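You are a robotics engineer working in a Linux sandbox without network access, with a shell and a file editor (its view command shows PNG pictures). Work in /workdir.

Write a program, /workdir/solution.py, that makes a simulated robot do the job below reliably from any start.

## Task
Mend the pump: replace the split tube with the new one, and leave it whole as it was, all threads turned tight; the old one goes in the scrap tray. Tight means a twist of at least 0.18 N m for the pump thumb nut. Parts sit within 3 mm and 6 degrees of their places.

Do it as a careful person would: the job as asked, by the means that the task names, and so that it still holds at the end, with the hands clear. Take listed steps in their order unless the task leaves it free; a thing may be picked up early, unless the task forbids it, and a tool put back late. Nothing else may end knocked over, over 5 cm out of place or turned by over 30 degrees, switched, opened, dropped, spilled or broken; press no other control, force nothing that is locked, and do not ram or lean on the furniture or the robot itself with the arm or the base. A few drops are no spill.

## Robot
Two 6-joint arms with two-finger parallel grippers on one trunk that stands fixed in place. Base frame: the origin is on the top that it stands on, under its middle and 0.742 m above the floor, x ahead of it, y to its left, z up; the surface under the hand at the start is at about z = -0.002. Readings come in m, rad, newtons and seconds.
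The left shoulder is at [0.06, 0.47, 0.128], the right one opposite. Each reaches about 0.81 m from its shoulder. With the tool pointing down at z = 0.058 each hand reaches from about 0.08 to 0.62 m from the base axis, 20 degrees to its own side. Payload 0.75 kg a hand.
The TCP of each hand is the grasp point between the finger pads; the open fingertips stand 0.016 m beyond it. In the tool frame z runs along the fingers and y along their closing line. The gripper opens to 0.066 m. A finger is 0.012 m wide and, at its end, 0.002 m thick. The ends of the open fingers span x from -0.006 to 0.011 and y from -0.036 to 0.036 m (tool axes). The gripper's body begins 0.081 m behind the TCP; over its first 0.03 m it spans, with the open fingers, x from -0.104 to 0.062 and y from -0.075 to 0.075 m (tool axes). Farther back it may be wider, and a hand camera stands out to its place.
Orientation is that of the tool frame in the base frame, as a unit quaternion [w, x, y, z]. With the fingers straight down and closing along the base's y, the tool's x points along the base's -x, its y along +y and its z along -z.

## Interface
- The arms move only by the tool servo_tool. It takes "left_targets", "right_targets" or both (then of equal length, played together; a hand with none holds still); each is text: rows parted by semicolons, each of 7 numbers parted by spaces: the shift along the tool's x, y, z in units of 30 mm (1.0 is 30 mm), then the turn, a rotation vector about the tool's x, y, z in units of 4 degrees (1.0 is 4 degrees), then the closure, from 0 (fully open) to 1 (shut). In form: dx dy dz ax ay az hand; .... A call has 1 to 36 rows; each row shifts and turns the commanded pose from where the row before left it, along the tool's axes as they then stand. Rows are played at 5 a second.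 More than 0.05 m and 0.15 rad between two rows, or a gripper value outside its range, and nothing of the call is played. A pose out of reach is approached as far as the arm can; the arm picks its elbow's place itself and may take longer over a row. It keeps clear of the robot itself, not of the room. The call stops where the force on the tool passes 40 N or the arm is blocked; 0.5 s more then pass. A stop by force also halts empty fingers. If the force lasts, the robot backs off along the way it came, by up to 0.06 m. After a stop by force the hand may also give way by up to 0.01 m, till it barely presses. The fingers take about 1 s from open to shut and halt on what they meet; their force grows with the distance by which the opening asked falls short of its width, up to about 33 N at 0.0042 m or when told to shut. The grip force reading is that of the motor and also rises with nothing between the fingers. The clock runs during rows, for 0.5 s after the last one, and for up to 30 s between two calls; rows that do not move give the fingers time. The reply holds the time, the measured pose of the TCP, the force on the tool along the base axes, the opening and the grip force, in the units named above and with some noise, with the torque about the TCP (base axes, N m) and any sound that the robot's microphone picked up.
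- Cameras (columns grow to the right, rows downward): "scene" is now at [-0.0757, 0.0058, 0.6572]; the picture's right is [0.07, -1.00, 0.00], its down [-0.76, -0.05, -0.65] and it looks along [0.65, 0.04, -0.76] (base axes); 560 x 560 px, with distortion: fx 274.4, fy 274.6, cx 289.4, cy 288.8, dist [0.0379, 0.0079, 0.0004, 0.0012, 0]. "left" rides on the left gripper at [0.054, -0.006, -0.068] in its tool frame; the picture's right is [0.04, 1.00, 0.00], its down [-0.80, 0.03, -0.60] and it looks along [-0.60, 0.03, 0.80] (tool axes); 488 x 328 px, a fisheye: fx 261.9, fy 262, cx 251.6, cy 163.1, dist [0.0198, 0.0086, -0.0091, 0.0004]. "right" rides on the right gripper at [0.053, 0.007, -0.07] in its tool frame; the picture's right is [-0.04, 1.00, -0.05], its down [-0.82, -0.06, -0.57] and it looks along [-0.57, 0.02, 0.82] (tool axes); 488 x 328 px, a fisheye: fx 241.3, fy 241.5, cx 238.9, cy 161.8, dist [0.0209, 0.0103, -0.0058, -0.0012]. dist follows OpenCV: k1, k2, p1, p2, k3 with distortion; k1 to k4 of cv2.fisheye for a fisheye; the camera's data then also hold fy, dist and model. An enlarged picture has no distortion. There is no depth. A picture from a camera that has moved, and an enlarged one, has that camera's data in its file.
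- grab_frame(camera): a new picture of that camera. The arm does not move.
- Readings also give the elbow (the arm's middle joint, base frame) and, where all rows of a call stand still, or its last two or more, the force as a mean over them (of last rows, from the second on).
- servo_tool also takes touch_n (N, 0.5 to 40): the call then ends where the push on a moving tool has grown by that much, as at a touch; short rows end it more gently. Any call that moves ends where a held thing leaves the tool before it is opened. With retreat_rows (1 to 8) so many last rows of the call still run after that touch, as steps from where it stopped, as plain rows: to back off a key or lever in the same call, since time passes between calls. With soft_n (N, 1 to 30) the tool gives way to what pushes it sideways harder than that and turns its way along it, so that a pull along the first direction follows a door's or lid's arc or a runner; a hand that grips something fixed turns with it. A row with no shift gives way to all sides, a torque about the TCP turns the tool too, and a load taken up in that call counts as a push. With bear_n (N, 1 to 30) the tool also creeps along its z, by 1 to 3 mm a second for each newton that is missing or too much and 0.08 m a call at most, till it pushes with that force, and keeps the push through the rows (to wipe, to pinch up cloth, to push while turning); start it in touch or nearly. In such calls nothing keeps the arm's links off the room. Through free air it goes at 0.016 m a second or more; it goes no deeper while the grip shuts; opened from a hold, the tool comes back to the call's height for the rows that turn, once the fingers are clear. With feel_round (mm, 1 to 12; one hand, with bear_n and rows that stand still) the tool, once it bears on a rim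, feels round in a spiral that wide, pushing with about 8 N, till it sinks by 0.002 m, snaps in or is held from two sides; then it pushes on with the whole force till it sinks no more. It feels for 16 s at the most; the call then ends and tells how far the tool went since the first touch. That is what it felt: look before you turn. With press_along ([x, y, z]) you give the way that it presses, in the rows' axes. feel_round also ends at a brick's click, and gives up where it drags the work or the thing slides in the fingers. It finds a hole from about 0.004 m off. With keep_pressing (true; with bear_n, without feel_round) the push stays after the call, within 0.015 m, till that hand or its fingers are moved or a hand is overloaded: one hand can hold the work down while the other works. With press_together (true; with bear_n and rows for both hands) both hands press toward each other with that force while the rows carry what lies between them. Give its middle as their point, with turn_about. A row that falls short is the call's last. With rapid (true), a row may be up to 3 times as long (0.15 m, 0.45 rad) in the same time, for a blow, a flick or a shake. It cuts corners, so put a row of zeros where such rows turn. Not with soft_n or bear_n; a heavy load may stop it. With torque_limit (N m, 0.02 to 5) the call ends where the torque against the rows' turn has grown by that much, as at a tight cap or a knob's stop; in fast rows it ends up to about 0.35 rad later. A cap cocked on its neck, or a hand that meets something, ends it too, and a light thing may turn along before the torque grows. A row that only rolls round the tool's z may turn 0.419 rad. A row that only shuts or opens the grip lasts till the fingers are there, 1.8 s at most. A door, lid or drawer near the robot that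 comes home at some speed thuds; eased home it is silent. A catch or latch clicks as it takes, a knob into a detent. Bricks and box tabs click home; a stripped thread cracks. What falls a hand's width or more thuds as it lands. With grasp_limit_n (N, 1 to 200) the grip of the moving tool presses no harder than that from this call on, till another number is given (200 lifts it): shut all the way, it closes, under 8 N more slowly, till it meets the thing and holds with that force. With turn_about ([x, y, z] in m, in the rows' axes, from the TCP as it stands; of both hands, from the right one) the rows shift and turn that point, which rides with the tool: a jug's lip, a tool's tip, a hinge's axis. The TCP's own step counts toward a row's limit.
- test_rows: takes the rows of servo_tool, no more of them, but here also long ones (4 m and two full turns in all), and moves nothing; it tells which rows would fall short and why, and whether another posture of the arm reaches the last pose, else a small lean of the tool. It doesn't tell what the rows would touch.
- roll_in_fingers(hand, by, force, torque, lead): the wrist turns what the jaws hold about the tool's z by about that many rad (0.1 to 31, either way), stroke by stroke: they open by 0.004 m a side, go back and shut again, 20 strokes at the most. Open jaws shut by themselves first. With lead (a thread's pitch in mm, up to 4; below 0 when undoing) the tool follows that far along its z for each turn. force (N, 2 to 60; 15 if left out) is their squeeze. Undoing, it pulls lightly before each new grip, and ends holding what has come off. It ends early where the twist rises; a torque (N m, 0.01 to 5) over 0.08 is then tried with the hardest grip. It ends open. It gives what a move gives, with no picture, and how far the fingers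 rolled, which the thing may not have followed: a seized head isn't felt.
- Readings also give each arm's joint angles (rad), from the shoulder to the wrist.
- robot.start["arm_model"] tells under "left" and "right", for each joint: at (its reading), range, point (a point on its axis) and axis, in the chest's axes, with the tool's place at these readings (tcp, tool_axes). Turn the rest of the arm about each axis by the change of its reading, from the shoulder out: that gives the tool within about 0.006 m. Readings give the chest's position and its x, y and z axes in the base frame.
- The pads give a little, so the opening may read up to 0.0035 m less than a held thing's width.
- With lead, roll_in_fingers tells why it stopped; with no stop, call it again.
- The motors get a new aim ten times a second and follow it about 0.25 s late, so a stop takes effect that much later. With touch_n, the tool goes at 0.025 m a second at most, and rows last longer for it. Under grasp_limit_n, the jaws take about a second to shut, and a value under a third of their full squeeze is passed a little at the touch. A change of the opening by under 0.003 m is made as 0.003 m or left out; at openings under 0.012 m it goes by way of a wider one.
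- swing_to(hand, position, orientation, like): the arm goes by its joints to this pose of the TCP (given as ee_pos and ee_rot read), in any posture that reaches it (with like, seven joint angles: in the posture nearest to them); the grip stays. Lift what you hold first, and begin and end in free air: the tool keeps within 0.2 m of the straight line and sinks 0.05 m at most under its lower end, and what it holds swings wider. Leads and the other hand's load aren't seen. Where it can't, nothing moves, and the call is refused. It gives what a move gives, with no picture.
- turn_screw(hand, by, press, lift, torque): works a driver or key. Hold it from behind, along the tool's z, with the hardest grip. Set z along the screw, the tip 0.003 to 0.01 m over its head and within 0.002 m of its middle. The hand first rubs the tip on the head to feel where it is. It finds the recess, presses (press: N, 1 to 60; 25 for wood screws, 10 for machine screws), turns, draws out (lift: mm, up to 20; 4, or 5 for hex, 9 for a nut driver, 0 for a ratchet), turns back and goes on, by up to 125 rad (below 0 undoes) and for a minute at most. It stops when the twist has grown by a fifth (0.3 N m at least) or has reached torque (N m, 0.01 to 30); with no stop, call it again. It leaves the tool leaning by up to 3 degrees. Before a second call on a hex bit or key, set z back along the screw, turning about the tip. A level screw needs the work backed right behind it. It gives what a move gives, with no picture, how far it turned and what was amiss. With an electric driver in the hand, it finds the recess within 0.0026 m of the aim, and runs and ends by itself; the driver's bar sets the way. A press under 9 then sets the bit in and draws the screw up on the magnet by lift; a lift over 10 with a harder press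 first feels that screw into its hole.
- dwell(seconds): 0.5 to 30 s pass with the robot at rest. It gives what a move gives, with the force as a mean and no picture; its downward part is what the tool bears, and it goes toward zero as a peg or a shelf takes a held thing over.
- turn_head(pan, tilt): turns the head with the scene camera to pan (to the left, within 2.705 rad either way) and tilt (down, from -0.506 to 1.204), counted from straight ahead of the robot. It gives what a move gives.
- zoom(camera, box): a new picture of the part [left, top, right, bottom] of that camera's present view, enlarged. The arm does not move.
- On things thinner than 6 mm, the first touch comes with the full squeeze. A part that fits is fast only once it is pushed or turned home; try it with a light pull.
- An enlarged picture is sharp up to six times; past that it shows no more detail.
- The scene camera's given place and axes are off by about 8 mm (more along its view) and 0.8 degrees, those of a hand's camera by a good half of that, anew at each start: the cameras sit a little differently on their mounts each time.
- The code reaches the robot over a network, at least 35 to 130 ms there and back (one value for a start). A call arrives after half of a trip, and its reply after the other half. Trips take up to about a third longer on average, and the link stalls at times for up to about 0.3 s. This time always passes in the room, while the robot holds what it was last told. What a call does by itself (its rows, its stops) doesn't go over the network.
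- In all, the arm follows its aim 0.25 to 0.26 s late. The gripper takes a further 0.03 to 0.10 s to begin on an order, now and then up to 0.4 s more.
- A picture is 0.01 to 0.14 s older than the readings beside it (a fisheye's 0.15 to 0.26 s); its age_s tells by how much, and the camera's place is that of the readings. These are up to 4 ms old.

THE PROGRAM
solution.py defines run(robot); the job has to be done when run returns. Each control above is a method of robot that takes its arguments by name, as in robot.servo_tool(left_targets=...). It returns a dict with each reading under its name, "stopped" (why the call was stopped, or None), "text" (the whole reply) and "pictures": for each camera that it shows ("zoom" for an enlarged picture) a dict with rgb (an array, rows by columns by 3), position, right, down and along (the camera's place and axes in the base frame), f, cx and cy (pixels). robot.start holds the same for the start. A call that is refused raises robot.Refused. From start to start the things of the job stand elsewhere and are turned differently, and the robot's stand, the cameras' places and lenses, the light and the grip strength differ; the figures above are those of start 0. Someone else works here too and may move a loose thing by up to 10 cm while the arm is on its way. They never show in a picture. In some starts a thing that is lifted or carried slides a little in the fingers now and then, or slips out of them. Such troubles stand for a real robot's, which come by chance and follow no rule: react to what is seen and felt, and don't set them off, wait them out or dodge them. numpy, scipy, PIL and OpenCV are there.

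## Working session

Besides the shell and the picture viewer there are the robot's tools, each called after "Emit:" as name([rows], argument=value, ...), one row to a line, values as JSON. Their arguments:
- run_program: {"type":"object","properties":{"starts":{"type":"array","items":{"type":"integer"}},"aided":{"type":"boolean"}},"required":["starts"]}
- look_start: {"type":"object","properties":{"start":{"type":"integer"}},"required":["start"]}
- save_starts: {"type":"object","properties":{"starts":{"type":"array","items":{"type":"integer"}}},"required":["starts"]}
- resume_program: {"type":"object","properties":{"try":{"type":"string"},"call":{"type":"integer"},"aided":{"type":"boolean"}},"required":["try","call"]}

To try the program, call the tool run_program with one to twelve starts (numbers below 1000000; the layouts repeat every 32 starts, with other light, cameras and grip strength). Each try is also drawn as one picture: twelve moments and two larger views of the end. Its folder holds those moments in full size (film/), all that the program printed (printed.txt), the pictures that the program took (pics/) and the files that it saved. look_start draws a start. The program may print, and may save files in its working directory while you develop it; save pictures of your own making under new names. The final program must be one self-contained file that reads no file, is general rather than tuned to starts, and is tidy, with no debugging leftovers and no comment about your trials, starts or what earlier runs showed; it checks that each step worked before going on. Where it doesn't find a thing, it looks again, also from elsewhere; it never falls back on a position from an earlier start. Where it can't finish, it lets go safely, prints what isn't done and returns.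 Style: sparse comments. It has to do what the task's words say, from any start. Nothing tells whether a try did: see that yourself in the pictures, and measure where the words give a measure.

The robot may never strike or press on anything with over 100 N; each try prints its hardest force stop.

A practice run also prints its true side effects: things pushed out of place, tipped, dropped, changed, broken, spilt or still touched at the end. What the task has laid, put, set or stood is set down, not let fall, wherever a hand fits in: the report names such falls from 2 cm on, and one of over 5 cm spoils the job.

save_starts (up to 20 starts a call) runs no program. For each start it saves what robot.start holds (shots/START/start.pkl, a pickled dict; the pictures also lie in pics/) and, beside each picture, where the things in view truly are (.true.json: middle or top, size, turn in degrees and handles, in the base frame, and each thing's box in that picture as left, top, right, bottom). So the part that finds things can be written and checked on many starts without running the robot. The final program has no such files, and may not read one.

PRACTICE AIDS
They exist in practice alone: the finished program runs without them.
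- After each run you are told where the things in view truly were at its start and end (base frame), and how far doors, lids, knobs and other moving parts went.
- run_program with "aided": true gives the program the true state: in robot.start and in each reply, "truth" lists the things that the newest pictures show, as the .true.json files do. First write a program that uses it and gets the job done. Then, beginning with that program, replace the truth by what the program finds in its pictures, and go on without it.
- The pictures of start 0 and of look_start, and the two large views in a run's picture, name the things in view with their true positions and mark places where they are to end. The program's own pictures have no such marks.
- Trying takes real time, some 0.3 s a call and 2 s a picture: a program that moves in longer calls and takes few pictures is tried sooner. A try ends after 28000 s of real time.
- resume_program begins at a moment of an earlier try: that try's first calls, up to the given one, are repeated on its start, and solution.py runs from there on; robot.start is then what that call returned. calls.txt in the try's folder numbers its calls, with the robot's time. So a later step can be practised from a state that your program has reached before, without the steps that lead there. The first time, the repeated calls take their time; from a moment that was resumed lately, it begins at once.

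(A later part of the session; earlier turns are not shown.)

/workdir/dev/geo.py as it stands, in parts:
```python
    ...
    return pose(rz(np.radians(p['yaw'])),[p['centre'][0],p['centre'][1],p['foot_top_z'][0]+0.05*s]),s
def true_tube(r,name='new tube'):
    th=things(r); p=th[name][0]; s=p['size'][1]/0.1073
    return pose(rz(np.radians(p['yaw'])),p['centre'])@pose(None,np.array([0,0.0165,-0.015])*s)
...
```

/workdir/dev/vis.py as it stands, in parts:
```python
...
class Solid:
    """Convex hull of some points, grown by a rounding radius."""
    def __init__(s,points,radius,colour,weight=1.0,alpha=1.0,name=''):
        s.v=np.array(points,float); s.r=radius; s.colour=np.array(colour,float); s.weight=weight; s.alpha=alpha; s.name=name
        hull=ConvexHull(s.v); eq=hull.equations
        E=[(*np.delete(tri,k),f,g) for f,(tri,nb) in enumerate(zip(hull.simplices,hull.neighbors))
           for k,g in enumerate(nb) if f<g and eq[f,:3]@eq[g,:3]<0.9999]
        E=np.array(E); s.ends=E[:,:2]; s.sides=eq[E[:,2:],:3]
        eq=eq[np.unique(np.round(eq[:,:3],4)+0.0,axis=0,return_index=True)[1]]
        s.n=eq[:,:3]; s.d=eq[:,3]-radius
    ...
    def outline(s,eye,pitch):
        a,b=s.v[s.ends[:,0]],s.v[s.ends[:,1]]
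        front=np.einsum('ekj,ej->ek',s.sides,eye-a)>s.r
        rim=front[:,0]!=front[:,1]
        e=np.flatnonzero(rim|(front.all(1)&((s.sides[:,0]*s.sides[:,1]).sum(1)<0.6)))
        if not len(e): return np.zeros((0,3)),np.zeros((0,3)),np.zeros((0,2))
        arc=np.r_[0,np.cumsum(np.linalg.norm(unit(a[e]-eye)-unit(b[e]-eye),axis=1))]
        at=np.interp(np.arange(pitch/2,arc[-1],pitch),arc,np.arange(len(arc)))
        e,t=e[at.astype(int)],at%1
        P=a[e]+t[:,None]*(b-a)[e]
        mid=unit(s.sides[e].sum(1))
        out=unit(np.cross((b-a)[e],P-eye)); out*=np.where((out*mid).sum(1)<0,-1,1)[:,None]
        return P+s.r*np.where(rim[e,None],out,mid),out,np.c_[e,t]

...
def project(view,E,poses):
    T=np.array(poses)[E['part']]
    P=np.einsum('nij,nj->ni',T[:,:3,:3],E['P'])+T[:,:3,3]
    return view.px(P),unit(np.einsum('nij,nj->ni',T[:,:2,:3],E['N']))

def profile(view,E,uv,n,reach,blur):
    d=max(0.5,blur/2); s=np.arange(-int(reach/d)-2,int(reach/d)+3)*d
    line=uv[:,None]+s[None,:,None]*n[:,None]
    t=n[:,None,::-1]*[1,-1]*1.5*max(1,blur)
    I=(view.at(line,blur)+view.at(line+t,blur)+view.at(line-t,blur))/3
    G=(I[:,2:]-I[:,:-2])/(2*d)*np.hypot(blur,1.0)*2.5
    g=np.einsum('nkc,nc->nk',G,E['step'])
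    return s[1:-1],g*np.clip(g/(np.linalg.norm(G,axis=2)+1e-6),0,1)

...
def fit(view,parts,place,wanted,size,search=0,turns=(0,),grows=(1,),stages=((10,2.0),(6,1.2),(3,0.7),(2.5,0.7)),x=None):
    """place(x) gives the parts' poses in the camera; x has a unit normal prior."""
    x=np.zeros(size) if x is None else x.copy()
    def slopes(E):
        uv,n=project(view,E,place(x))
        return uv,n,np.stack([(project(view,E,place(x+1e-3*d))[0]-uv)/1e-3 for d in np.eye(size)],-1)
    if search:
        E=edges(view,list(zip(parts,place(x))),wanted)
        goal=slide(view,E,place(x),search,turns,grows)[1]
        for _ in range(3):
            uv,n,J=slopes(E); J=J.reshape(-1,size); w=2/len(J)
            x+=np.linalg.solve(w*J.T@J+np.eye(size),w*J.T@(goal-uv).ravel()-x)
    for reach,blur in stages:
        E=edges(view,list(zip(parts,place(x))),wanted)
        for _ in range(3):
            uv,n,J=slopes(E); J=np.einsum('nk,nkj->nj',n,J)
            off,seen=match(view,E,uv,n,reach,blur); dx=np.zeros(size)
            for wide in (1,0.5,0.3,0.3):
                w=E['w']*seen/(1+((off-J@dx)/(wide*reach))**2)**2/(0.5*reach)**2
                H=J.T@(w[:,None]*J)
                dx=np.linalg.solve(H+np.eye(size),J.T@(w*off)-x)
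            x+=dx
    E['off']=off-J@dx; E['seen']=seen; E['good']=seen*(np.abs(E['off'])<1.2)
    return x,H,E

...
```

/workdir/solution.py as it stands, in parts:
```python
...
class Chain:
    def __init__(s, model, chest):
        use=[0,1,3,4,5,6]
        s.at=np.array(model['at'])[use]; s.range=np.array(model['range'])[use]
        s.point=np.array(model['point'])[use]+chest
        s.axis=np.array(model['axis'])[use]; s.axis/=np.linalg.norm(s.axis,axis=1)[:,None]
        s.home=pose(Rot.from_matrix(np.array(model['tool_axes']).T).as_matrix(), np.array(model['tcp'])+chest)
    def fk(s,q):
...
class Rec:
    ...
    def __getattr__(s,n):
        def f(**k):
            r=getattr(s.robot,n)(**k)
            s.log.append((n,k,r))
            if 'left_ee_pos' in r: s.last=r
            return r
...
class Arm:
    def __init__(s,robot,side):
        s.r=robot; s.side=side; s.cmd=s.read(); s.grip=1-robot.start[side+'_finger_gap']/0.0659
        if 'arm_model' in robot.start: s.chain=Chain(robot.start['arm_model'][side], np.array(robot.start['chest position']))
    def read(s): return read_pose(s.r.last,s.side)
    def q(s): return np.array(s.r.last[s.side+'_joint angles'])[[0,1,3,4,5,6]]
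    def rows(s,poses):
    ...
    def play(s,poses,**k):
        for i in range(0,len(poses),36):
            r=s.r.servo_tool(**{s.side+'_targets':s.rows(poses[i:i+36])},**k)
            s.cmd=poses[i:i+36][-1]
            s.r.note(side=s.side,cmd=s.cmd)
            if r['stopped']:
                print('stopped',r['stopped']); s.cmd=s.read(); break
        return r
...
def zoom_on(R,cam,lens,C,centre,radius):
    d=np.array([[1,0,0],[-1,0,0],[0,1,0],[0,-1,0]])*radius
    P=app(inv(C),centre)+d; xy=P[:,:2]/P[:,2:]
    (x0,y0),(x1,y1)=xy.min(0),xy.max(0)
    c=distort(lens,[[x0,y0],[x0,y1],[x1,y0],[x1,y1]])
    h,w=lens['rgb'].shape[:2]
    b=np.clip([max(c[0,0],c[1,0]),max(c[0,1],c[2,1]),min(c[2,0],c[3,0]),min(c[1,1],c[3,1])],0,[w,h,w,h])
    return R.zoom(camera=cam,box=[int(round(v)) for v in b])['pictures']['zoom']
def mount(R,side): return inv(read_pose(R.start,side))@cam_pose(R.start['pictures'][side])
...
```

View /tmp/a.png

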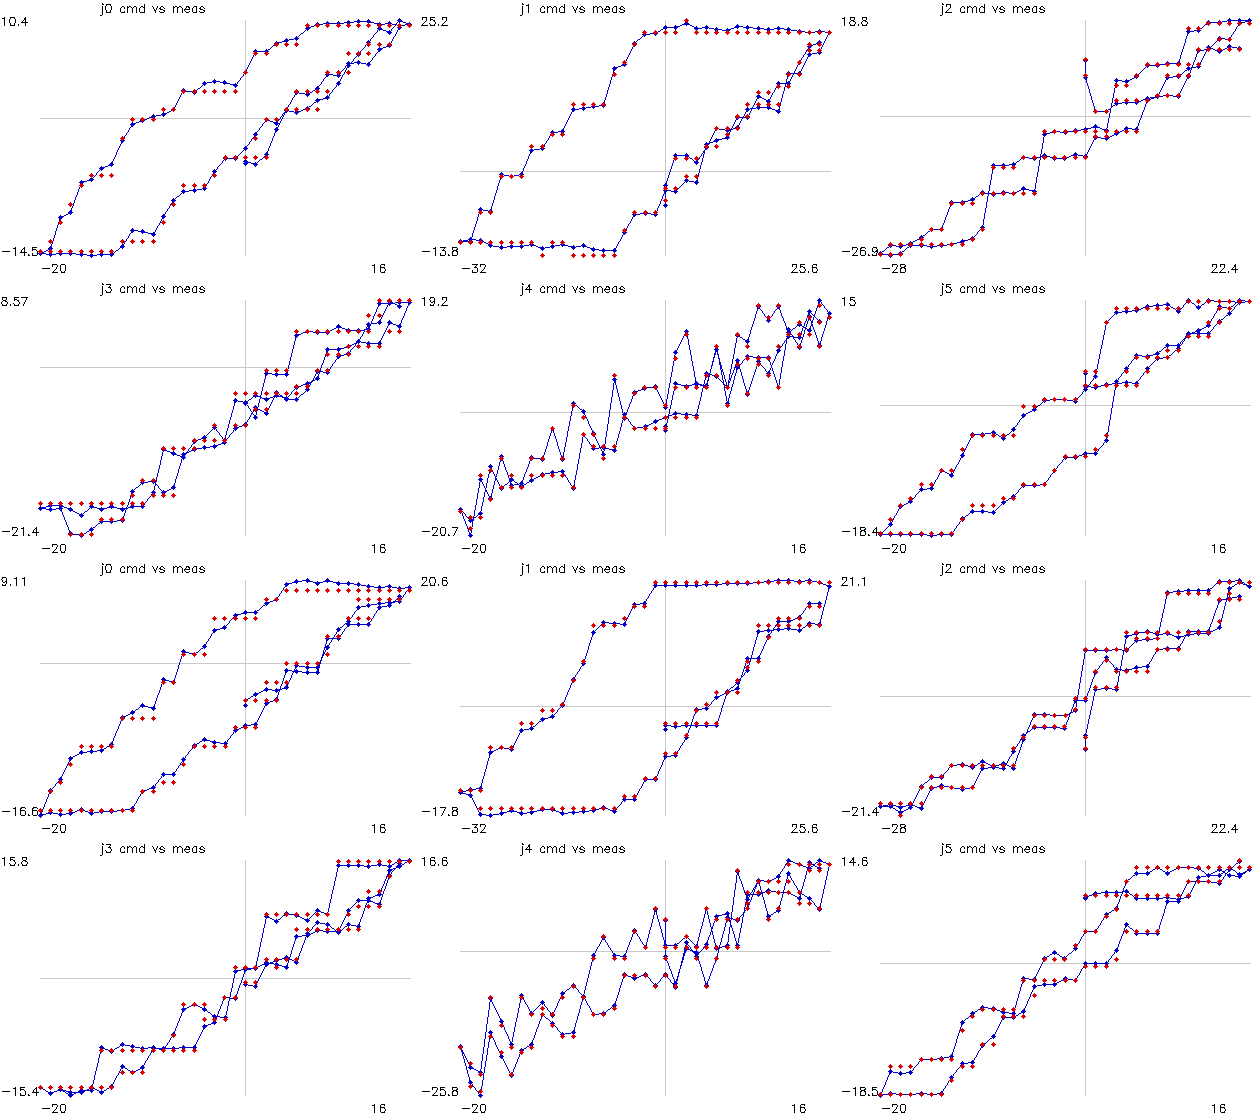

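```bash
cd /workdir/dev; cat > p1_math.py <<'EOF'
"""Replace the tube of a roller pump: nuts off, cover off, tubes swapped, cover on, nuts tight."""
import cv2
import numpy as np
from scipy.optimize import least_squares
from scipy.spatial import ConvexHull
from scipy.spatial.transform import Rotation

MM = 1e-3
DEG = np.pi / 180
DOWN = np.diag([-1.0, 1.0, -1.0])


class Trouble(Exception):
    """A step did not work."""


# ---------------------------------------------------------------- poses

def pose(R=None, p=(0, 0, 0)):
    T = np.eye(4)
    if R is not None:
        T[:3, :3] = R
    T[:3, 3] = p
    return T


def shift(x=0.0, y=0.0, z=0.0):
    return pose(None, (x, y, z))


def rotv(v):
    return cv2.Rodrigues(np.array(v, float))[0]


def logr(T):
    return Rotation.from_matrix(T[:3, :3]).as_rotvec()


def rz(angle):
    return rotv([0, 0, angle])


def inv(T):
    return pose(T[:3, :3].T, -T[:3, :3].T @ T[:3, 3])


def apply(T, points):
    return np.asarray(points) @ T[:3, :3].T + T[:3, 3]


def twist(x):
    return pose(rotv(x[3:6]), x[:3])


def untwist(T):
    return np.r_[T[:3, 3], logr(T)]


def nudged(T, x):
    return pose(rotv(x[3:6]) @ T[:3, :3], T[:3, 3] + x[:3])


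def miss(goal, T):
    return np.r_[goal[:3, 3] - T[:3, 3], logr(goal[:3, :3] @ T[:3, :3].T)]


def norm(v):
    return np.linalg.norm(v, axis=-1)


def unit(v):
    return v / np.maximum(norm(v), 1e-12)[..., None]


def wrap(angle):
    return (angle + np.pi) % (2 * np.pi) - np.pi


def yaw_of(T):
    return np.arctan2(T[1, 0], T[0, 0])


def tilt_of(T):
    return np.arccos(np.clip(T[2, 2], -1, 1))


def spread(side, up, tilt, turn):
    """Standard deviations of a pose, given in mm and degrees."""
    return np.array([side * MM, side * MM, up * MM, tilt * DEG, tilt * DEG, turn * DEG])


EOF
cat > p2_vision.py <<'EOF'
# ---------------------------------------------------------------- fitting shapes to pictures

class Solid:
    """Convex hull of some points, grown by a rounding radius."""

    def __init__(self, points, radius, colour, weight=1.0, alpha=1.0):
        self.v, self.r = np.array(points, float), radius
        self.colour, self.weight, self.alpha = np.array(colour, float), weight, alpha
        hull = ConvexHull(self.v)
        eq = hull.equations
        edges = np.array([(*np.delete(corners, k), f, g)
                          for f, (corners, others) in enumerate(zip(hull.simplices, hull.neighbors))
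                          for k, g in enumerate(others) if f < g and eq[f, :3] @ eq[g, :3] < 0.9999])
        self.ends, self.sides = edges[:, :2], eq[edges[:, 2:], :3]
        eq = eq[np.unique(np.round(eq[:, :3], 4) + 0.0, axis=0, return_index=True)[1]]
        self.n, self.d = eq[:, :3], eq[:, 3] - radius
        self.centre = self.v.mean(0)
        self.reach = norm(self.v - self.centre).max() + 2 * radius

    def hit(self, eye, rays):
        to = self.centre - eye
        near = np.flatnonzero(to @ to - (rays @ to) ** 2 < self.reach ** 2)
        slope = rays[near] @ self.n.T
        t = -(self.n @ eye + self.d) / np.where(np.abs(slope) < 1e-12, 1e-12, slope)
        enter = np.where(slope < 0, t, -np.inf)
        ok = (enter.max(1) < np.where(slope < 0, np.inf, t).min(1)) & (enter.max(1) > 0)
        return near[ok], enter[ok].max(1), self.n[enter[ok].argmax(1)]

    def outline(self, eye, pitch):
        a, b = self.v[self.ends[:, 0]], self.v[self.ends[:, 1]]
        front = np.einsum('ekj,ej->ek', self.sides, eye - a) > self.r
        rim = front[:, 0] != front[:, 1]
        crease = front.all(1) & ((self.sides[:, 0] * self.sides[:, 1]).sum(1) < 0.6)
        e = np.flatnonzero(rim | crease)
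        arc = np.r_[0, np.cumsum(norm(unit(a[e] - eye) - unit(b[e] - eye)))]
        at = np.interp(np.arange(pitch / 2, arc[-1] - 1e-9, pitch), arc, np.arange(len(arc)))
        e = e[at.astype(int)]
        points = a[e] + at[:, None] % 1 * (b - a)[e]
        mid = unit(self.sides[e].sum(1))
        out = unit(np.cross((b - a)[e], points - eye))
        out *= np.where((out * mid).sum(1) < 0, -1, 1)[:, None]
        self.tag = np.c_[e, at % 1]  # DEV
        return points + self.r * np.where(rim[e, None], out, mid), out, np.where(rim[e], 1, 0.3) * self.weight


def camera_pose(picture):
    U, _, V = np.linalg.svd(np.column_stack([picture['right'], picture['down'], picture['along']]))
    return pose(U @ V, picture['position'])


def lens_pixels(picture, xy):
    xy = np.asarray(xy, float)
    r, k = np.maximum(norm(xy), 1e-9), picture.get('dist')
    if k is None:
        gain = np.ones_like(r)
    elif picture.get('model') == 'fisheye':
        t = np.arctan(r)
        gain = t * (1 + k[0] * t ** 2 + k[1] * t ** 4 + k[2] * t ** 6 + k[3] * t ** 8) / r
    else:
        gain = 1 + k[0] * r ** 2 + k[1] * r ** 4
    return xy * gain[..., None] * [picture['f'], picture.get('fy', picture['f'])] + [picture['cx'], picture['cy']]


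class View:
    """An enlarged picture, which is a plain pinhole view."""

    def __init__(self, picture):
        self.rgb, self.f = np.ascontiguousarray(picture['rgb']), picture['f']
        self.c = np.array([picture['cx'], picture['cy']])
        self.size = np.array(self.rgb.shape[1::-1])
        self.told = camera_pose(picture)
        self.blurred = {}

    def pixels(self, points):
        return points[..., :2] / np.maximum(points[..., 2:], 1e-4) * self.f + self.c

    def rays(self, uv):
        return unit(np.concatenate([(uv - self.c) / self.f, np.ones(np.shape(uv)[:-1] + (1,))], -1))

    def sample(self, uv, blur):
        if blur not in self.blurred:
            self.blurred[blur] = cv2.GaussianBlur(self.rgb.astype(np.float32), (0, 0), blur)
        return cv2.remap(self.blurred[blur], uv.astype(np.float32), None, cv2.INTER_LINEAR,
                         borderMode=cv2.BORDER_REPLICATE)


def trace(view, shapes, poses, uv):
    """Expected colour and depth at some pixels; the poses are in the camera's frame."""
    rays = view.rays(uv)
    depth, colour = np.full(len(rays), 9.0), np.full((len(rays), 3), 165.0)
    for opaque in (True, False):
        for shape, T in zip(shapes, poses):
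            eye, local, up = inv(T)[:3, 3], rays @ T[:3, :3], view.told[2, :3] @ T[:3, :3]
            for solid in shape:
                if (solid.alpha == 1) != opaque:
                    continue
                k, t, n = solid.hit(eye, local)
                ok = t < depth[k]
                lit = solid.colour * (0.72 + 0.28 * np.clip(n[ok] @ up, 0, 1))[:, None]
                colour[k[ok]] += solid.alpha * (lit - colour[k[ok]])
                if opaque:
                    depth[k[ok]] = t[ok]
    return colour, depth


class Edges:
    """Points on the visible edges of the wanted shapes, with the colour step expected across each."""

    def __init__(self, view, shapes, poses, wanted, pitch=4.0):
        rows = []
        for i in wanted:
            T = poses[i]
            for solid in shapes[i]:
                if solid.weight:
                    P, N, w = solid.outline(inv(T)[:3, 3], pitch / view.f)
                    rows.append(np.c_[P, N, apply(T, P), N @ T[:2, :3].T, w, np.full(len(P), i)])
                    rows[-1] = np.c_[rows[-1], np.full(len(P), shapes[i].index(solid)), solid.tag]  # DEV
        A = np.vstack(rows)
        uv = view.pixels(A[:, 6:9])
        inside = (A[:, 8] > 0.01) & (uv > 3).all(1) & (uv < view.size - 4).all(1)
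        A, uv = A[inside], uv[inside]
        n, k, far = unit(A[:, 9:11]), len(A), norm(A[:, 6:9])
        colour, depth = trace(view, shapes, poses, np.r_[uv + 2.5 * n, uv - 2.0 * n])
        step = colour[:k] - colour[k:]
        ok = (np.minimum(depth[:k], depth[k:]) > far * (1 - 5 / view.f) - 2 * MM) & (norm(step) > 22)
        if ok.sum() < 12:
            raise Trouble('nothing of it is in view')
        self.view, self.P, self.N, self.shape = view, A[ok, :3], A[ok, 3:6], A[ok, 12].astype(int)
        self.step, self.contrast = unit(step[ok]), norm(step[ok])
        self.w = A[ok, 11] * np.clip(self.contrast / 70, 0, 1)
        self.found = np.zeros(ok.sum())
        self.tag = A[ok, 13:]  # DEV

    def project(self, poses):
        T = np.array(poses)[self.shape]
        points = np.einsum('nij,nj->ni', T[:, :3, :3], self.P) + T[:, :3, 3]
        return self.view.pixels(points), unit(np.einsum('nij,nj->ni', T[:, :2, :3], self.N))

    def match(self, uv, n, reach, blur):
        """How far along its normal each edge lies in the picture, and how clearly it shows."""
        d = max(0.5, blur / 2)
        s = np.arange(-int(reach / d) - 2, int(reach / d) + 3) * d
        line = uv[:, None] + s[None, :, None] * n[:, None]
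        beside = n[:, None, ::-1] * [1, -1] * 1.5 * max(1, blur)
        values = sum(self.view.sample(line + k * beside, blur) for k in (-1, 0, 1)) / 3
        slope = (values[:, 2:] - values[:, :-2]) * 1.25 * np.hypot(blur, 1.0) / d
        g = np.einsum('nkc,nc->nk', slope, self.step)
        g *= np.clip(g / (norm(slope) + 1e-6), 0, 1)
        mid = g[:, 1:-1]
        strength = np.maximum(mid, 0) / (0.5 * self.contrast[:, None])
        peak = (mid >= g[:, 2:]) & (mid > g[:, :-2]) & (mid > 7)
        merit = peak * strength / (1 + strength) * np.exp(-(s[2:-2] / reach) ** 2)
        i, k = np.arange(len(uv)), merit.argmax(1)
        a, b, c = g[i, k], g[i, k + 1], g[i, k + 2]
        off = s[k + 2] + d * np.clip(0.5 * (a - c) / np.minimum(a - 2 * b + c, -1e-6), -0.5, 0.5)
        return off, peak[i, k] * np.clip(2 * strength[i, k] - 0.2, 0, 1)

    def slide(self, poses, reach, turns=(0,), growths=(1,)):
        """The shift, turn and growth in the picture that match best: its score and the moved points."""
        uv, n = self.project(poses)
        k = 3 if reach < 45 else 4
        small = cv2.GaussianBlur(self.view.rgb.astype(np.float32), (0, 0), 0.8 * k)[::k, ::k]
        G = np.concatenate([cv2.Sobel(small, -1, 1, 0), cv2.Sobel(small, -1, 0, 1)], 2) / 8
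        G /= norm(G)[..., None] + 8
        d = np.arange(-int(reach / k) - 1, int(reach / k) + 2)
        size = [cv2.getOptimalDFTSize(v + len(d)) for v in G.shape[:2]]
        spectrum = np.fft.rfft2(G, size, (0, 1))
        expected = np.c_[self.step * n[:, :1], self.step * n[:, 1:]] * (self.w / self.w.sum())[:, None]
        mid, best = uv.mean(0), (-1, uv)
        for turn in turns:
            for growth in growths:
                moved = (uv - mid) @ rz(turn)[:2, :2].T * growth + mid
                p = np.round(moved / k).astype(int)
                stamp = np.zeros(size + [6], np.float32)
                np.add.at(stamp, (p[:, 1] % size[0], p[:, 0] % size[1]), expected)
                score = np.fft.irfft2((spectrum * np.fft.rfft2(stamp, axes=(0, 1)).conj()).sum(2), size)[np.ix_(d, d)]
                y, x = np.unravel_index(score.argmax(), score.shape)
                if score[y, x] > best[0]:
                    best = (score[y, x], moved + [d[x] * k, d[y] * k])
        return best

    def score(self, shapes=None):
        w = self.w if shapes is None else self.w * np.isin(self.shape, shapes)
        return w @ self.found / (w.sum() + 2)


def fit(view, shapes, place, wanted, size, search=0, turns=(0,), growths=(1,)):
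    """Fit x, which has a unit normal prior; place(x) gives the poses of the shapes in the camera's frame."""
    x, eye = np.zeros(size), np.eye(size)

    def linearise():
        uv, n = edges.project(place(x))
        return uv, n, np.stack([(edges.project(place(x + 1e-3 * d))[0] - uv) / 1e-3 for d in eye], -1)

    stages = [(10, 2.0), (6, 1.2), (3, 0.7), (2.5, 0.7)]
    if search:
        edges = Edges(view, shapes, place(x), wanted)
        goal = edges.slide(place(x), search, turns, growths)[1]
        for _ in range(3):
            uv, _, J = linearise()
            J = J.reshape(-1, size)
            x += np.linalg.solve(2 * J.T @ J / len(J) + eye, 2 * J.T @ (goal - uv).ravel() / len(J) - x)
        stages.insert(0, (16, 3.0))
    for reach, blur in stages:
        edges = Edges(view, shapes, place(x), wanted)
        _, n, J = linearise()
        J = np.einsum('nk,nkj->nj', n, J)
        for _ in range(3):
            off, seen = edges.match(*edges.project(place(x)), reach, blur)
            dx = np.zeros(size)
            for width in (1, 0.5, 0.3, 0.3):
                w = edges.w * seen / (1 + ((off - J @ dx) / (width * reach)) ** 2) ** 2 * 0.6 / reach
                dx = np.linalg.solve(J.T @ (w[:, None] * J) + eye, J.T @ (w * off) - x)
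                edges.found = seen * (np.abs(off - J @ dx) < 1.6)
            x += dx
    return x, edges


EOF
cat > p3_shapes.py <<'EOF'
# ---------------------------------------------------------------- shapes (mm, at nominal size)

GREY, DARK, BLUE, BLACK = (215, 215, 220), (62, 62, 74), (62, 92, 160), (45, 45, 48)
YELLOW, WHITE, CREAM, TAN = (255, 235, 80), (245, 245, 248), (250, 245, 225), (205, 175, 125)


def box(x, y, z, r, colour, **more):
    x, y, z = ((min(v) + r, max(v) - r) for v in (x, y, z))
    return [(a, b, c) for a in x for b in y for c in z], r, colour, more


def rod(a, b, radius, r, colour, sides=24, **more):
    a, b = np.array(a, float), np.array(b, float)
    w = unit(b - a)
    u = unit(np.cross(w, [0, 0, 1] if abs(w[2]) < 0.9 else [1, 0, 0]))
    t = np.arange(sides)[:, None] * 2 * np.pi / sides
    ring = (radius - r) * (1 + (np.pi / sides) ** 2 / 3) * (np.cos(t) * u + np.sin(t) * np.cross(w, u))
    return np.r_[a + r * w + ring, b - r * w + ring], r, colour, more


def build(plan, scale=1.0):
    return [Solid(np.array(p) * MM * scale, r * MM * scale, colour, **more) for p, r, colour, more in plan]


def pump_plan():
    """Origin on the top face under the rotor, x through the studs, y from the tube's bar to its bend."""
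    plan = [box((-g.bx, g.bx), (-g.by, g.by), (-g.bh, 0), g.br, GREY),
            box((-g.lx, g.lx), (-g.by - 0.2, -g.by + 3), (g.lz0, g.lz1), 0, (30, 85, 130), weight=0.5),
            box((-g.sx, g.sx), (g.sy0, g.sy1), (-0.5, g.sh), 0.5, DARK)]
    for m in (-1, 1):
        plan += [box((m * g.wi, m * g.wo), (g.wy, 1), (-0.5, g.wh), 0.5, DARK),
                 box((m * g.ci, m * g.co), (g.cy, g.cy1), (-0.5, g.wh), 0.5, DARK),
                 rod((m * 52, 0, 0), (m * 52, 0, g.ph), g.pr, 0.3, DARK),
                 rod((m * 52, 0, g.ph), (m * 52, 0, g.sth), g.str, 0.5, (170, 170, 175), 12, weight=0)]
    for k in range(8):
        plan.append(([(r * np.cos(a), r * np.sin(a), z) for a in (k * np.pi / 8, (k + 1) * np.pi / 8)
                      for r in (g.ai, g.ao) for z in (0, g.wh)], 0, DARK, {}))
    return plan


def board_plan():
    return [box((-334, 334), (-102, 139), (-61, -50), 0.5, BLUE, weight=0)]


def cover_plan():
    return [box((-g.cx, g.cx), (g.cyf, g.cyb), (0, g.ct), 0, (70, 90, 98), alpha=0.62),
            rod((0, 0, g.ct - 1.2), (0, 0, g.kh), g.kr, 1.2, (58, 56, 72))]


def nut_plan():
    return [rod((0, 0, g.n0), (0, 0, g.nh), g.nr, 0.8, YELLOW),
            rod((0, 0, 0), (0, 0, g.n0), g.nc, 0, YELLOW, weight=0.3)]


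def tube_plan(bar, hose):
    plan = [box((-g.tx, g.tx), (g.ty0, g.ty1), (0, g.th), 0.8, bar),
            box((-g.ax, g.ax), (g.ay0, g.ay1), (g.th - 0.8, g.ah), 0.8, bar)]
    bend = [(g.ux * np.cos(a), g.ux * np.sin(a), g.uz) for a in np.arange(9) * np.pi / 8]
    path = [(g.ux, g.ty1, g.uz)] + bend + [(-g.ux, g.ty1, g.uz)]
    plan += [rod(a, b, g.ur, 0, hose, 12) for a, b in zip(path, path[1:])]
    return plan + [rod((m * g.ux, g.ty0, g.zz), (m * g.ux, g.zy, g.zz), g.zr, 0.5, bar, 12) for m in (-1, 1)]


def fingers_plan(gap):
    plan = []
    for m in (-1, 1):
        wedge = [(x, y, 16) for x in (-2.38, 7.63) for y in (-0.06, 1.52)]
        wedge += [(-25.39, 6.39, -48), (-25.39, 30.8, -48), (15.42, 3.97, -24), (15.42, 19.81, -24)]
        root = box((-17, 21), (6, 40), (-75, -22), 0, BLACK)[0]
        plan += [((np.array(points) + [0, gap / MM / 2, 0]) * [1, m, 1], 0, BLACK, dict(weight=weight))
                 for points, weight in ((wedge, 1), (root, 0))]
    return plan


EOF
cat > p4_arm.py <<'EOF'
# ---------------------------------------------------------------- arms

JOINTS = [0, 1, 3, 4, 5, 6]
FULL_GAP = 0.066
TIP = 0.016


class Link:
    """The robot, with its latest readings."""

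    def __init__(self, robot):
        self.robot, self.last = robot, robot.start

    def __call__(self, name, **arguments):
        try:
            reply = getattr(self.robot, name)(**arguments)
        except self.robot.Refused as refusal:
            raise Trouble(f'{name} was refused: {refusal}')
        if 'left_ee_pos' in reply:
            self.last = reply
        return reply


class Chain:
    def __init__(self, model, chest):
        self.at = np.array(model['at'])[JOINTS]
        self.point = np.array(model['point'])[JOINTS] + chest
        self.axis = unit(np.array(model['axis'])[JOINTS])
        axes = Rotation.from_matrix(np.array(model['tool_axes']).T).as_matrix()
        self.home = pose(axes, np.array(model['tcp']) + chest)
        self.shoulder = self.point[1]
        self.wrist = apply(inv(self.home), self.point[4])

    def forward(self, q):
        T, axes, points = np.eye(4), [], []
        for axis, point, angle in zip(self.axis, self.point, q - self.at):
            axes.append(T[:3, :3] @ axis)
            points.append(apply(T, point))
            R = rotv(axis * angle)
            T = T @ pose(R, point - R @ point)
        T = T @ self.home
        return T, np.vstack([np.cross(axes, T[:3, 3] - np.array(points)).T, np.array(axes).T])

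    def stretch(self, T):
        return norm(apply(T, self.wrist) - self.shoulder)

    def inverse(self, T, q=None):
        fresh = q is None
        if fresh:
            now, then = (apply(P, self.wrist) - self.shoulder for P in (T, self.home))
            swing = wrap(np.arctan2(now[1], now[0]) - np.arctan2(then[1], then[0]))
            q = np.array([self.at[0] + swing * self.axis[0, 2], 0.3, 1.3, 0, 1.5, 0])
            F, J = self.forward(q)
            q[5] = wrap(yaw_of(T) - yaw_of(F)) * np.sign(J[5, 5])
        for _ in range(40):
            F, J = self.forward(q)
            error = miss(T, F)
            if np.abs(error).max() < 1e-6:
                break
            d = np.linalg.solve(J.T @ J + 1e-6 * np.eye(6), J.T @ error)
            q = q + d * min(1, 0.25 / max(np.abs(d).max(), 1e-9))
        return wrap(q) if fresh else q


class Arm:
    """One arm. Its poses are true ones: the readings corrected by what its camera has seen."""

    # How far each joint's command has to lead before the joint follows, backward and forward (rad).
    LEAD = np.array([[-5, -18, -5, -2, -2, -4], [5, 3, 5, 2, 2, 4]]) * 1e-3
    STRETCH = 0.597

    def __init__(self, link, side):
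        start = link.last
        self.link, self.side, self.sign = link, side, 1 if side == 'left' else -1
        self.chain = Chain(start['arm_model'][side], np.array(start['chest position']))
        self.lens = start['pictures'][side]
        self.told_mount = inv(self.read()) @ camera_pose(self.lens)
        self.mount = self.told_mount
        self.offsets, self.base, self.fix = np.zeros(6), np.zeros(6), np.zeros(6)
        self.aim = self.joints()
        self.closure = 0.0

    def reading(self, name):
        return self.link.last[f'{self.side}_{name}']

    def read(self):
        w, x, y, z = self.reading('ee_rot')
        return pose(Rotation.from_quat([x, y, z, w]).as_matrix(), self.reading('ee_pos'))

    def gap(self):
        return self.reading('finger_gap')

    def joints(self):
        q = np.array(self.reading('joint angles'))[JOINTS]
        T, J = self.chain.forward(q)
        w = np.array([100, 100, 100, 1, 1, 1])
        return q + np.linalg.solve(J.T @ (w[:, None] * J) + np.eye(6), J.T @ (w * miss(self.read(), T)))

    def pose(self, q=None):
        q = self.joints() if q is None else q
        return nudged(self.chain.forward(q + self.offsets)[0], self.base + self.fix)

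    def camera(self):
        return self.pose() @ self.mount

    def solve(self, T, near=None):
        T = nudged(T, -self.base - self.fix)
        over = max(0.0, self.chain.stretch(T) - self.STRETCH)
        T[:3, 3] -= over * unit(apply(T, self.chain.wrist) - self.chain.shoulder) * [1.1, 1.1, 0]
        if near is not None:
            return self.chain.inverse(T, near + self.offsets) - self.offsets
        return wrap(self.chain.inverse(T) - self.offsets)

    def reaches(self, T, stretch=0.59):
        return 0.17 < self.chain.stretch(T) < stretch and abs(self.solve(T)[5]) < 2.85

    def send(self, aims, **options):
        """Play joint aims as rows of tool steps."""
        for first in range(0, len(aims), 36):
            rows, T = [], self.chain.forward(self.aim)[0]
            for aim in aims[first:first + 36]:
                N = self.chain.forward(aim)[0]
                row = np.r_[untwist(inv(T) @ N) / np.repeat([0.03, 4 * DEG], 3), self.closure]
                rows.append(' '.join(f'{v:.5f}' for v in row))
                T = N
            reply = self.link('servo_tool', **{f'{self.side}_targets': ';'.join(rows)}, **options)
            self.aim = aim
            if reply['stopped'] or 'out of reach' in reply['text']:
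                self.aim = self.joints()
                raise Trouble(f"the {self.side} arm stopped: {reply['stopped'] or 'out of reach'}")
        return reply

    def go(self, *goals, step=0.035, turn=0.13, rest=1):
        """Straight lines through the goals, each joint led by its friction."""
        q, T = self.joints(), self.pose()
        lead, aims = self.aim - q, []
        for goal in goals:
            begin, end = q, self.solve(goal)
            angle = max(norm(miss(goal, T)[3:]), abs(end[5] - q[5]) + abs(end[0] - q[0]) * (abs(end[5] - q[5]) > 1.5))
            count = int(max(norm(goal[:3, 3] - T[:3, 3]) / step, angle / turn)) + 1
            for t in np.arange(1, count + 1) / count:
                blend = begin + t * (end - begin)
                following = self.solve(pose(self.pose(blend)[:3, :3], (T + t * (goal - T))[:3, 3]), blend)
                wish = np.where(following > q, self.LEAD[1], self.LEAD[0])
                lead = lead + (wish - lead) * np.clip(np.abs(following - q) / 0.002, 0, 1)
                q = following
                aims.append(q + lead)
            T = goal
        self.send(aims + aims[-1:] * rest)

    def step(self, dq):
        q = self.joints()
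        lead = self.aim - q
        lead = np.where(dq > 0, np.maximum(lead, self.LEAD[1]), np.minimum(lead, self.LEAD[0]))
        aim = np.where(np.abs(dq) > 0.0012, q + dq + lead, self.aim)
        count = int(np.abs(aim - self.aim).max() / 0.025) + 1
        self.send([self.aim + (aim - self.aim) * (k + 1) / count for k in range(count)])

    def settle(self, goal, side=0.6 * MM, up=1.0 * MM, tilt=1.2 * DEG, turn=0.6 * DEG, tries=8):
        """Bring the fingertips to their place, moving as few of the coarse joints as will do."""
        tip = shift(z=TIP)

        def excess(e):
            return max(norm(e[:2]) / side, abs(e[2]) / up, norm(e[3:5]) / tilt, abs(e[5]) / turn)

        for left in range(tries, -1, -1):
            error = miss(goal @ tip, self.pose() @ tip)
            debug('settle', error / spread(1, 1, 1, 1), (self.aim - self.joints()) * 1e3)  # DEV
            if excess(error) < 1 or not left:
                return excess(error) < 1
            T, J = self.chain.forward(self.joints() + self.offsets)
            J[:3] += np.cross(J[3:].T, T[:3, 2] * TIP).T
            w = 1 / np.array([side / 5, side / 5, up / 2, tilt, tilt, turn / 2])
            for free in ([3, 4, 5], [1, 3, 4, 5], [0, 1, 3, 4, 5], [0, 1, 2, 3, 4, 5]):
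                dq = np.zeros(6)
                dq[free] = np.linalg.lstsq(w[:, None] * J[:, free], w * error, rcond=None)[0]
                if excess(error - J @ dq) < 0.85:
                    break
            self.step(dq)

    def grip(self, gap, **options):
        self.closure = float(np.clip(1 - gap / FULL_GAP, 0, 1))
        self.send([self.aim] * 3, **options)
        return self.gap()


EOF
cat > p5_world.py <<'EOF'
# ---------------------------------------------------------------- what is where

class Part:
    """A thing with a shape. Its holder is an arm, the pump, or nothing."""

    def __init__(self, name, plan, holder=None):
        self.name, self.plan, self.holder = name, plan, holder
        self.local, self.shape = None, build(plan)

    def pose(self):
        return self.holder.pose() @ self.local if self.holder else self.local

    def put(self, holder, T=None):
        T = self.pose() if T is None else T
        self.holder, self.local = holder, inv(holder.pose()) @ T if holder else T

    def corners(self):
        return np.vstack([solid.v for solid in self.shape])


class Head:
    def __init__(self, link):
        self.side, self.lens = 'scene', link.last['pictures']['scene']
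        self.place, self.fix = camera_pose(self.lens), np.zeros(6)
        self.mount = np.eye(4)

    def pose(self):
        return nudged(self.place, self.fix)

    def camera(self):
        return self.pose()


class World:
    def __init__(self, robot):
        self.link = Link(robot)
        self.head, self.left, self.right = Head(self.link), Arm(self.link, 'left'), Arm(self.link, 'right')
        self.arms = [self.left, self.right]
        self.pump = Part('pump', pump_plan() + board_plan())
        self.cover = Part('cover', cover_plan(), self.pump)
        self.nuts = [Part(f'{side} nut', nut_plan(), self.pump) for side in ('left', 'right')]
        self.old = Part('split tube', tube_plan(TAN, (150, 130, 90)), self.pump)
        self.new = Part('new tube', tube_plan(WHITE, CREAM))
        self.parts = [self.pump, self.cover, *self.nuts, self.old, self.new]
        self.resize(1.03)

    def resize(self, scale):
        self.scale, self.mm = scale, scale * MM
        self.seats = {self.cover: shift(z=g.cz * self.mm), self.old: shift(), self.new: shift()}
        self.seats.update({nut: shift(m * 52 * self.mm, 0, g.nz * self.mm) for nut, m in zip(self.nuts, (-1, 1))})
        for part in self.parts:
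            part.shape = build(part.plan, scale)
            if part.holder is self.pump:
                part.local = self.seats[part]

    def zoom(self, eye, points, margin=0.05):
        """An enlarged picture that shows these points as far as the camera does."""
        P = apply(inv(eye.camera()), points)
        xy = np.clip(P[:, :2] / np.maximum(P[:, 2:], 0.01), [-1.1, -0.7], [1.1, 0.7])
        low, high = xy.min(0) - margin, xy.max(0) + margin
        mid, half = (low + high) / 2, np.clip((high - low) / 2, 0.05, 0.8)
        c = lens_pixels(eye.lens, mid + half * np.array([[-1, -1], [-1, 1], [1, -1], [1, 1]]))
        height, width = eye.lens['rgb'].shape[:2]
        frame = np.clip([c[:2, 0].max(), c[::2, 1].max(), c[2:, 0].min(), c[1::2, 1].min()], 0, [width, height] * 2)
        return View(self.link('zoom', camera=eye.side, box=[int(round(v)) for v in frame])['pictures']['zoom'])

    def picture(self, eye, parts, margin=0.05):
        points = [apply(part.pose(), solid.v) for part in parts for solid in part.shape if solid.weight]
        return self.zoom(eye, np.vstack(points), margin)

    def measure(self, eye, view, loose, sway, also=(), **search):
        """Fit the loose parts (each with its spread) and the camera (with its sway) to a picture."""
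        parts = [part for part in self.parts if part.local is not None]
        shapes = [part.shape for part in parts] + [build(fingers_plan(arm.gap())) for arm in self.arms]
        rest = {other: other.pose() for other in self.arms}
        bare = nudged(eye.pose(), -eye.fix)
        sigma = np.array([sway, *loose.values()])

        def locals_of(x):
            return {part: part.local @ twist(d) for part, d in zip(loose, (x.reshape(-1, 6) * sigma)[1:])}

        def place(x):
            moved, frames = locals_of(x), {**rest, None: np.eye(4), eye: nudged(bare, x[:6] * sway)}
            for part in parts:
                frames[part] = frames[part.holder] @ moved.get(part, part.local)
            to_camera = inv(frames[eye] @ eye.mount)
            return [to_camera @ frames[thing] for thing in parts + self.arms]

        wanted = {part: parts.index(part) for part in (*loose, *also)}
        x, edges = fit(view, shapes, place, list(wanted.values()), sigma.size, **search)
        sight = Sight(eye, x[:6] * sway, locals_of(x), edges.score(), {p: edges.score([i]) for p, i in wanted.items()})
        debug_fit(self, sight, edges, place(x), x.reshape(-1, 6) * sigma)  # DEV
        return sight

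    def calibrate_mount(self, arm):
        """Find the hand camera's true place from the open fingers in its picture."""
        tips = [(x, y, z) for x in (-0.02, 0.015) for y in (-0.04, 0.04) for z in (-0.01, 0.025)]
        view = self.zoom(arm, apply(arm.pose(), tips))
        sigma = spread(2.5, 5, 0.25, 0.25)
        x, edges = fit(view, [build(fingers_plan(arm.gap()))], lambda x: [inv(arm.told_mount @ twist(x * sigma))],
                       [0], 6, search=40, growths=(0.88, 0.94, 1, 1.06, 1.12))
        debug('mount', arm.side, edges.score(), x * sigma / spread(1, 1, 1, 1))  # DEV
        if edges.score() > 0.6:
            arm.mount = arm.told_mount @ twist(x * sigma)
        return edges.score() > 0.6

    def calibrate(self, sights):
        """Joint offsets, the pump's place and the parts' size from several views of the pump."""
        first, sigma = self.pump.local, np.r_[np.array([1, 0.7, 0.7, 3, 2, 4]) * DEG, [2 * MM] * 3]
        errors = {self.left: slice(5, 14), self.right: slice(14, 23), self.head: slice(23, 29)}

        def adopt(x):
            self.pump.local = nudged(first, np.r_[x[:3] * 0.03, 0, 0, x[3] * 0.1])
            self.head.place = camera_pose(self.head.lens) @ twist(x[errors[self.head]] * spread(5, 9, 0.5, 0.5))
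            for arm in self.arms:
                arm.offsets, arm.base[:3] = np.split(x[errors[arm]] * sigma, [6])
            return 1.03 + 0.04 * x[4]

        def residuals(x):
            scale, out = adopt(x), [x]
            for eye, q, T in sights:
                seen = self.pump.local @ pose(T[:3, :3], T[:3, 3] * scale)
                if eye is self.head:
                    pump = self.head.place @ inv(seen) @ self.pump.local
                    out.append(miss(pump, self.pump.local) / spread(1.5, 1.5, 0.5, 0.2))
                else:
                    out.append(miss(seen @ inv(eye.mount), eye.pose(q)) / spread(0.6, 0.6, 0.3, 0.2))
            return np.concatenate(out)

        for eye in errors:
            eye.fix = np.zeros(6)
        solution = least_squares(residuals, np.zeros(29), loss='soft_l1', max_nfev=30, ftol=1e-4)
        self.resize(adopt(solution.x))
        debug('calibrated', self.scale, self.left.offsets / DEG, self.right.offsets / DEG, self.pump.local[:3, 3] * 1e3, 'res', np.abs(solution.fun[29:]).reshape(-1, 6).max(1))  # DEV


class Sight:
    """The result of one fit, which counts once it is accepted."""

    def __init__(self, eye, fix, places, score, scores):
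        self.eye, self.fix, self.places, self.score, self.scores = eye, fix, places, score, scores

    def accept(self):
        self.eye.fix = self.fix
        for part, local in self.places.items():
            part.local = local


EOF
cat > harness.py <<'EOF'

# ================= DEV HARNESS
import pickle, os, traceback, time
np.set_printoptions(precision=1, suppress=True, linewidth=200)
DEV = dict(rec=None, n=0)
class Rec:
    def __init__(s, robot):
        s.robot=robot; s.start=robot.start; s.Refused=robot.Refused; s.log=[('start',{},robot.start)]; s.calls=0; s.truth={}; s.t=0
        s.take(robot.start)
    def take(s,r):
        d={}
        for t in r.get('truth',[]):
            if 'centre' in t: d.setdefault(t['name'],[]).append(t)
        s.truth.update(d); s.fresh=d; s.t=r.get('time_s',s.t)
    def __getattr__(s,n):
        def f(**k):
            r=getattr(s.robot,n)(**k); s.calls+=1
            s.log.append((n,k,r)); s.take(r)
            if r.get('stopped'): debug('STOPPED',n,r['stopped'])
            ex=extra(r)
            if ex and n!='zoom': debug('REPLY',n,ex)
            return r
        return f
def extra(r): return {k:v for k,v in r.items() if not(k.startswith(('left_','right_','chest','head pan','left joints allow','right joints allow')) or k in('stopped','text','time_s','truth','pictures','arm_model'))}
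def debug(*a):
    R=DEV['rec']
    print(f'[{R.calls} {R.t:.0f}s]' if R else '',*[('%.3f'%x if isinstance(x,float) else x) for x in a],flush=True)
def overlay(edges,poses,k=2):
    im=cv2.resize(edges.view.rgb,None,fx=k,fy=k,interpolation=cv2.INTER_CUBIC)[...,::-1].copy()
    for p,f in zip(edges.project(poses)[0],edges.found):
        cv2.circle(im,tuple(int(v) for v in np.round(np.clip((p+.5)*k-.5,-1e4,1e4)*16)),22,(0,255,0) if f>0.3 else (0,0,255),-1,cv2.LINE_AA,4)
    return im
def debug_fit(w,sight,edges,poses,d):
    DEV['n']+=1; R=DEV['rec']; DEV['last']=(edges,poses)
    if DEV.get('quiet'): return
    U=spread(1,1,1,1)
    debug('fit',DEV['n'],sight.eye.side,'%.2f'%sight.score,'cam',d[0]/U,*['%s %.2f %s'%(p.name,s,d[1+list(sight.places).index(p)]/U if p in sight.places else '') for p,s in sight.scores.items()])
    if R:
        os.makedirs('fits',exist_ok=True); cv2.imwrite(f"fits/{DEV['n']:03d}.jpg",overlay(edges,poses))
        parts=[p for p in w.parts if p.local is not None]
        R.log.append(('fit',dict(n=DEV['n'],eye=sight.eye.side,poses=poses,names=[p.name for p in parts],holders=[getattr(p.holder,'side',getattr(p.holder,'name',None)) for p in parts],gaps=[a.gap() for a in w.arms],scale=w.scale,scores={p.name:s for p,s in sight.scores.items()}),{}))
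def truth(*names):
    R=DEV['rec']
    for n in names: debug('TRUTH',n,[(t['centre'],t['yaw'],t['tilt'],t['foot_top_z']) for t in R.fresh.get(n,[])])
def checkpoint(w,name):
    R=DEV['rec']; w.link.robot=None
    pickle.dump((w,R.calls,DEV['n']),open(f'ck_{name}.pkl','wb')); w.link.robot=R
    debug('CHECKPOINT',name)
def restore(path):
    w,calls,DEV['n']=pickle.load(open(path,'rb')); R=DEV['rec']; R.calls=calls; w.link.robot=R
    return w
def run(robot):
    import sys,types
    m=sys.modules.setdefault(World.__module__,types.ModuleType(World.__module__))
    for k,v in list(globals().items()):
        if isinstance(v,type) and not hasattr(m,k): setattr(m,k,v)
    R=DEV['rec']=Rec(robot); t=time.time()
    try: trial(R)
    except Exception: traceback.print_exc(file=sys.stdout)
    finally:
        pickle.dump(R.log,open('log.pkl','wb'))
        debug('real time %.0f cpu %.0f'%(time.time()-t,time.process_time()))
EOF
cat > build.py <<'EOF'
import sys,json,glob
def core(dev=True):
    s=''.join(open(f).read() for f in sorted(glob.glob('/workdir/dev/p[0-9]_*.py')))
    if dev:
        if 'g.bx' in s: s+='import types\ng=types.SimpleNamespace(**%r)\n'%json.load(open('/workdir/dev/geo.json'))
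        return s+open('/workdir/dev/harness.py').read()
    return ''.join(l for l in s.splitlines(True) if '# DEV' not in l).rstrip()+'\n'
if __name__=='__main__':
    if sys.argv[1]=='final': s=core(False)
    else:
        s=core()+open(sys.argv[1]).read()
        s+='''
_run=run
def run(robot):
    import contextlib
    with open('debug.txt','w') as f, contextlib.redirect_stdout(f): _run(robot)
    print(''.join(l[:160]+'\\n' for l in open('debug.txt').read().splitlines()[-2:]))
'''
    compile(s,'solution.py','exec'); open('/workdir/solution.py','w').write(s)
EOF
cat > t5.py <<'EOF'
def facing(arm, p, turn=0.0):
    d=np.asarray(p)-arm.chain.shoulder
    return pose(rz(np.arctan2(d[1],d[0])+turn)@DOWN,p)
def park(arm):
    T=arm.pose(); goal=facing(arm,[0.27,arm.sign*0.34,0.22])
    arm.go(shift(z=max(0,0.15-T[2,3]))@T,goal)
def survey(w):
    R=DEV['rec']; p=R.truth['detergent pump'][0]; t=R.truth['new tube'][0]
    w.pump.local=pose(rz(p['yaw']*DEG),[*p['centre'][:2],0.058])
    w.new.local=pose(rz(t['yaw']*DEG),t['centre'])@shift(0,0.0165,-0.015)
    for arm in w.arms: park(arm)
    sights=[]; whole=[w.pump,w.cover,w.old]
    def see(eye,sway,**k):
        v=w.picture(eye,[w.pump],0.05)
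        s=w.measure(eye,v,{n:spread(0.1,0.7,0.1,0.1) for n in w.nuts},sway,whole,**k)
        if s.score>0.45:
            s.accept(); T=inv(w.pump.pose())@eye.camera(); T[:3,3]/=w.scale
            sights.append((eye,None if eye is w.head else eye.joints(),T))
    see(w.head,spread(15,15,1.5,1.5),search=80,growths=(.96,1,1.04))
    for arm in w.arms:
        w.calibrate_mount(arm)
        c=w.pump.pose()[:3,3]
        for turn,back,up,out in ((0,0.055,0.13,0),(0.8,0.02,0.095,0.02),(-0.8,0.02,0.095,0.02),(0,0.13,0.09,0)):
            T=facing(arm,c+[0,0,up],turn); T=facing(arm,c)@shift(out)@inv(facing(arm,c))@T@shift(back)
            arm.go(T,rest=2)
            see(arm,spread(8,8,4,5),search=60,turns=np.arange(-3,4)*3*DEG,growths=(.94,1,1.06))
        park(arm)
    w.calibrate(sights)
    debug('true scale',R.truth['detergent pump board'][0]['size'][0]/0.667,p)
def look(w,arm,loose,also=(),**k):
    v=w.picture(arm,list(loose)+list(also))
    s=w.measure(arm,v,loose,spread(1.5,1.5,0.4,0.4),also,**k); s.accept(); return s
def trial(R):
    w=World(R); survey(w); checkpoint(w,'survey')
    nut=w.nuts[1]; arm=w.right
    def grasp(up=0): return facing(arm,nut.pose()[:3,3]+[0,0,4*MM+TIP+up])
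    arm.closure=1-0.04/FULL_GAP
    arm.go(grasp(0.035),grasp(0.02),rest=2)
    L=lambda: look(w,arm,{w.pump:spread(2,.01,.01,1),nut:spread(.1,1,.1,.1)},[w.cover,w.old,w.nuts[0]])
    L()
    arm.settle(grasp(0.016)); L()
    arm.go(grasp(),step=0.005); arm.settle(grasp()); L()
    debug('gap',arm.grip(0,grasp_limit_n=200),arm.reading('grasp_force')); L()
    checkpoint(w,'gripped')
    truth('pump thumb nut')
    for i in range(4):
        debug('before',arm.joints(),arm.pose()[:3,3]*1e3)
        r=w.link('roll_in_fingers',hand='right',by=-[1.5,3,12,30][i],force=30,lead=-1.0)
        debug('after',arm.joints(),arm.pose()[:3,3]*1e3,arm.gap())
        look(w,arm,{w.pump:spread(2,.01,.01,1),nut:spread(.5,3,1,.1)},[w.cover,w.old,w.nuts[0]])
        truth('pump thumb nut')
        if arm.gap()<0.028: break
    checkpoint(w,'rolled')
EOF
python3 - <<'EOF'
import json
G=json.load(open('geo.json'))
G.update(tx=39.25,ty0=-54.77,ty1=-42.22,th=16.5,ax=14.6,ay0=-54.73,ay1=-48.7,ah=30.2,zr=3.5,zy=-69.3,zz=7,ux=30.2,uz=4.4,ai=G['wi'],ao=G['wo'],cy1=-41.5,ph=18.3,bx=64.6,by=59.7,lz0=-3,nz=22.3,nh=13.7,n0=4.2)
json.dump(G,open('geo.json','w'))
EOF
python3 build.py t5.py
```

```text
(no output)
```

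Emit:
run_program(starts=[0], aided=true)

```text
start 0: the program ran to its end; ended at 167 s after 45 calls; force stops 0; side effects: pump nut1 is still touched; picture: runs/008_start0/film.png
truly, at the start (base frame, m): pump rotor middle [0.316, 0.021, 0.068], turned -77.0 degrees; new tube middle [0.318, 0.197, 0.024], turned -75.0 degrees; pump cover middle [0.312, 0.02, 0.088], turned -77.0 degrees; pump thumb nut middle [0.3, 0.071, 0.09], turned -77.0 degrees; pump thumb nut middle [0.324, -0.03, 0.091], turned 3.0 degrees; split tube middle [0.296, 0.017, 0.075], turned -77.0 degrees; scrap tray top [0.396, -0.193, 0.013], turned 95.0 degrees; detergent pump middle [0.312, 0.021, 0.053], turned -77.0 degrees; scrap tray middle [0.396, -0.193, 0.021], turned 95.0 degrees; detergent pump board middle [0.33, 0.025, 0.009], turned -77.0 degrees; detergent pump leaflet middle [0.597, 0.032, 0.13], turned -77.0 degrees
truly, at the end (base frame, m): pump rotor middle [0.316, 0.021, 0.068], turned -77.0 degrees; new tube middle [0.318, 0.197, 0.024], turned -75.0 degrees; pump cover middle [0.312, 0.02, 0.088], turned -77.0 degrees; pump thumb nut middle [0.301, 0.071, 0.09], turned -77.0 degrees; pump thumb nut middle [0.324, -0.031, 0.092], turned 112.0 degrees; split tube middle [0.296, 0.016, 0.075], turned -77.0 degrees; scrap tray top [0.396, -0.193, 0.013], turned 95.0 degrees; detergent pump middle [0.312, 0.02, 0.053], turned -77.0 degrees; detergent pump board middle [0.33, 0.025, 0.009], turned -77.0 degrees; scrap tray middle [0.396, -0.193, 0.021], turned 95.0 degrees; detergent pump leaflet middle [0.597, 0.032, 0.13], turned -77.0 degrees
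[45 167s] CHECKPOINT rolled
[45 167s] real time 195 cpu 5
```

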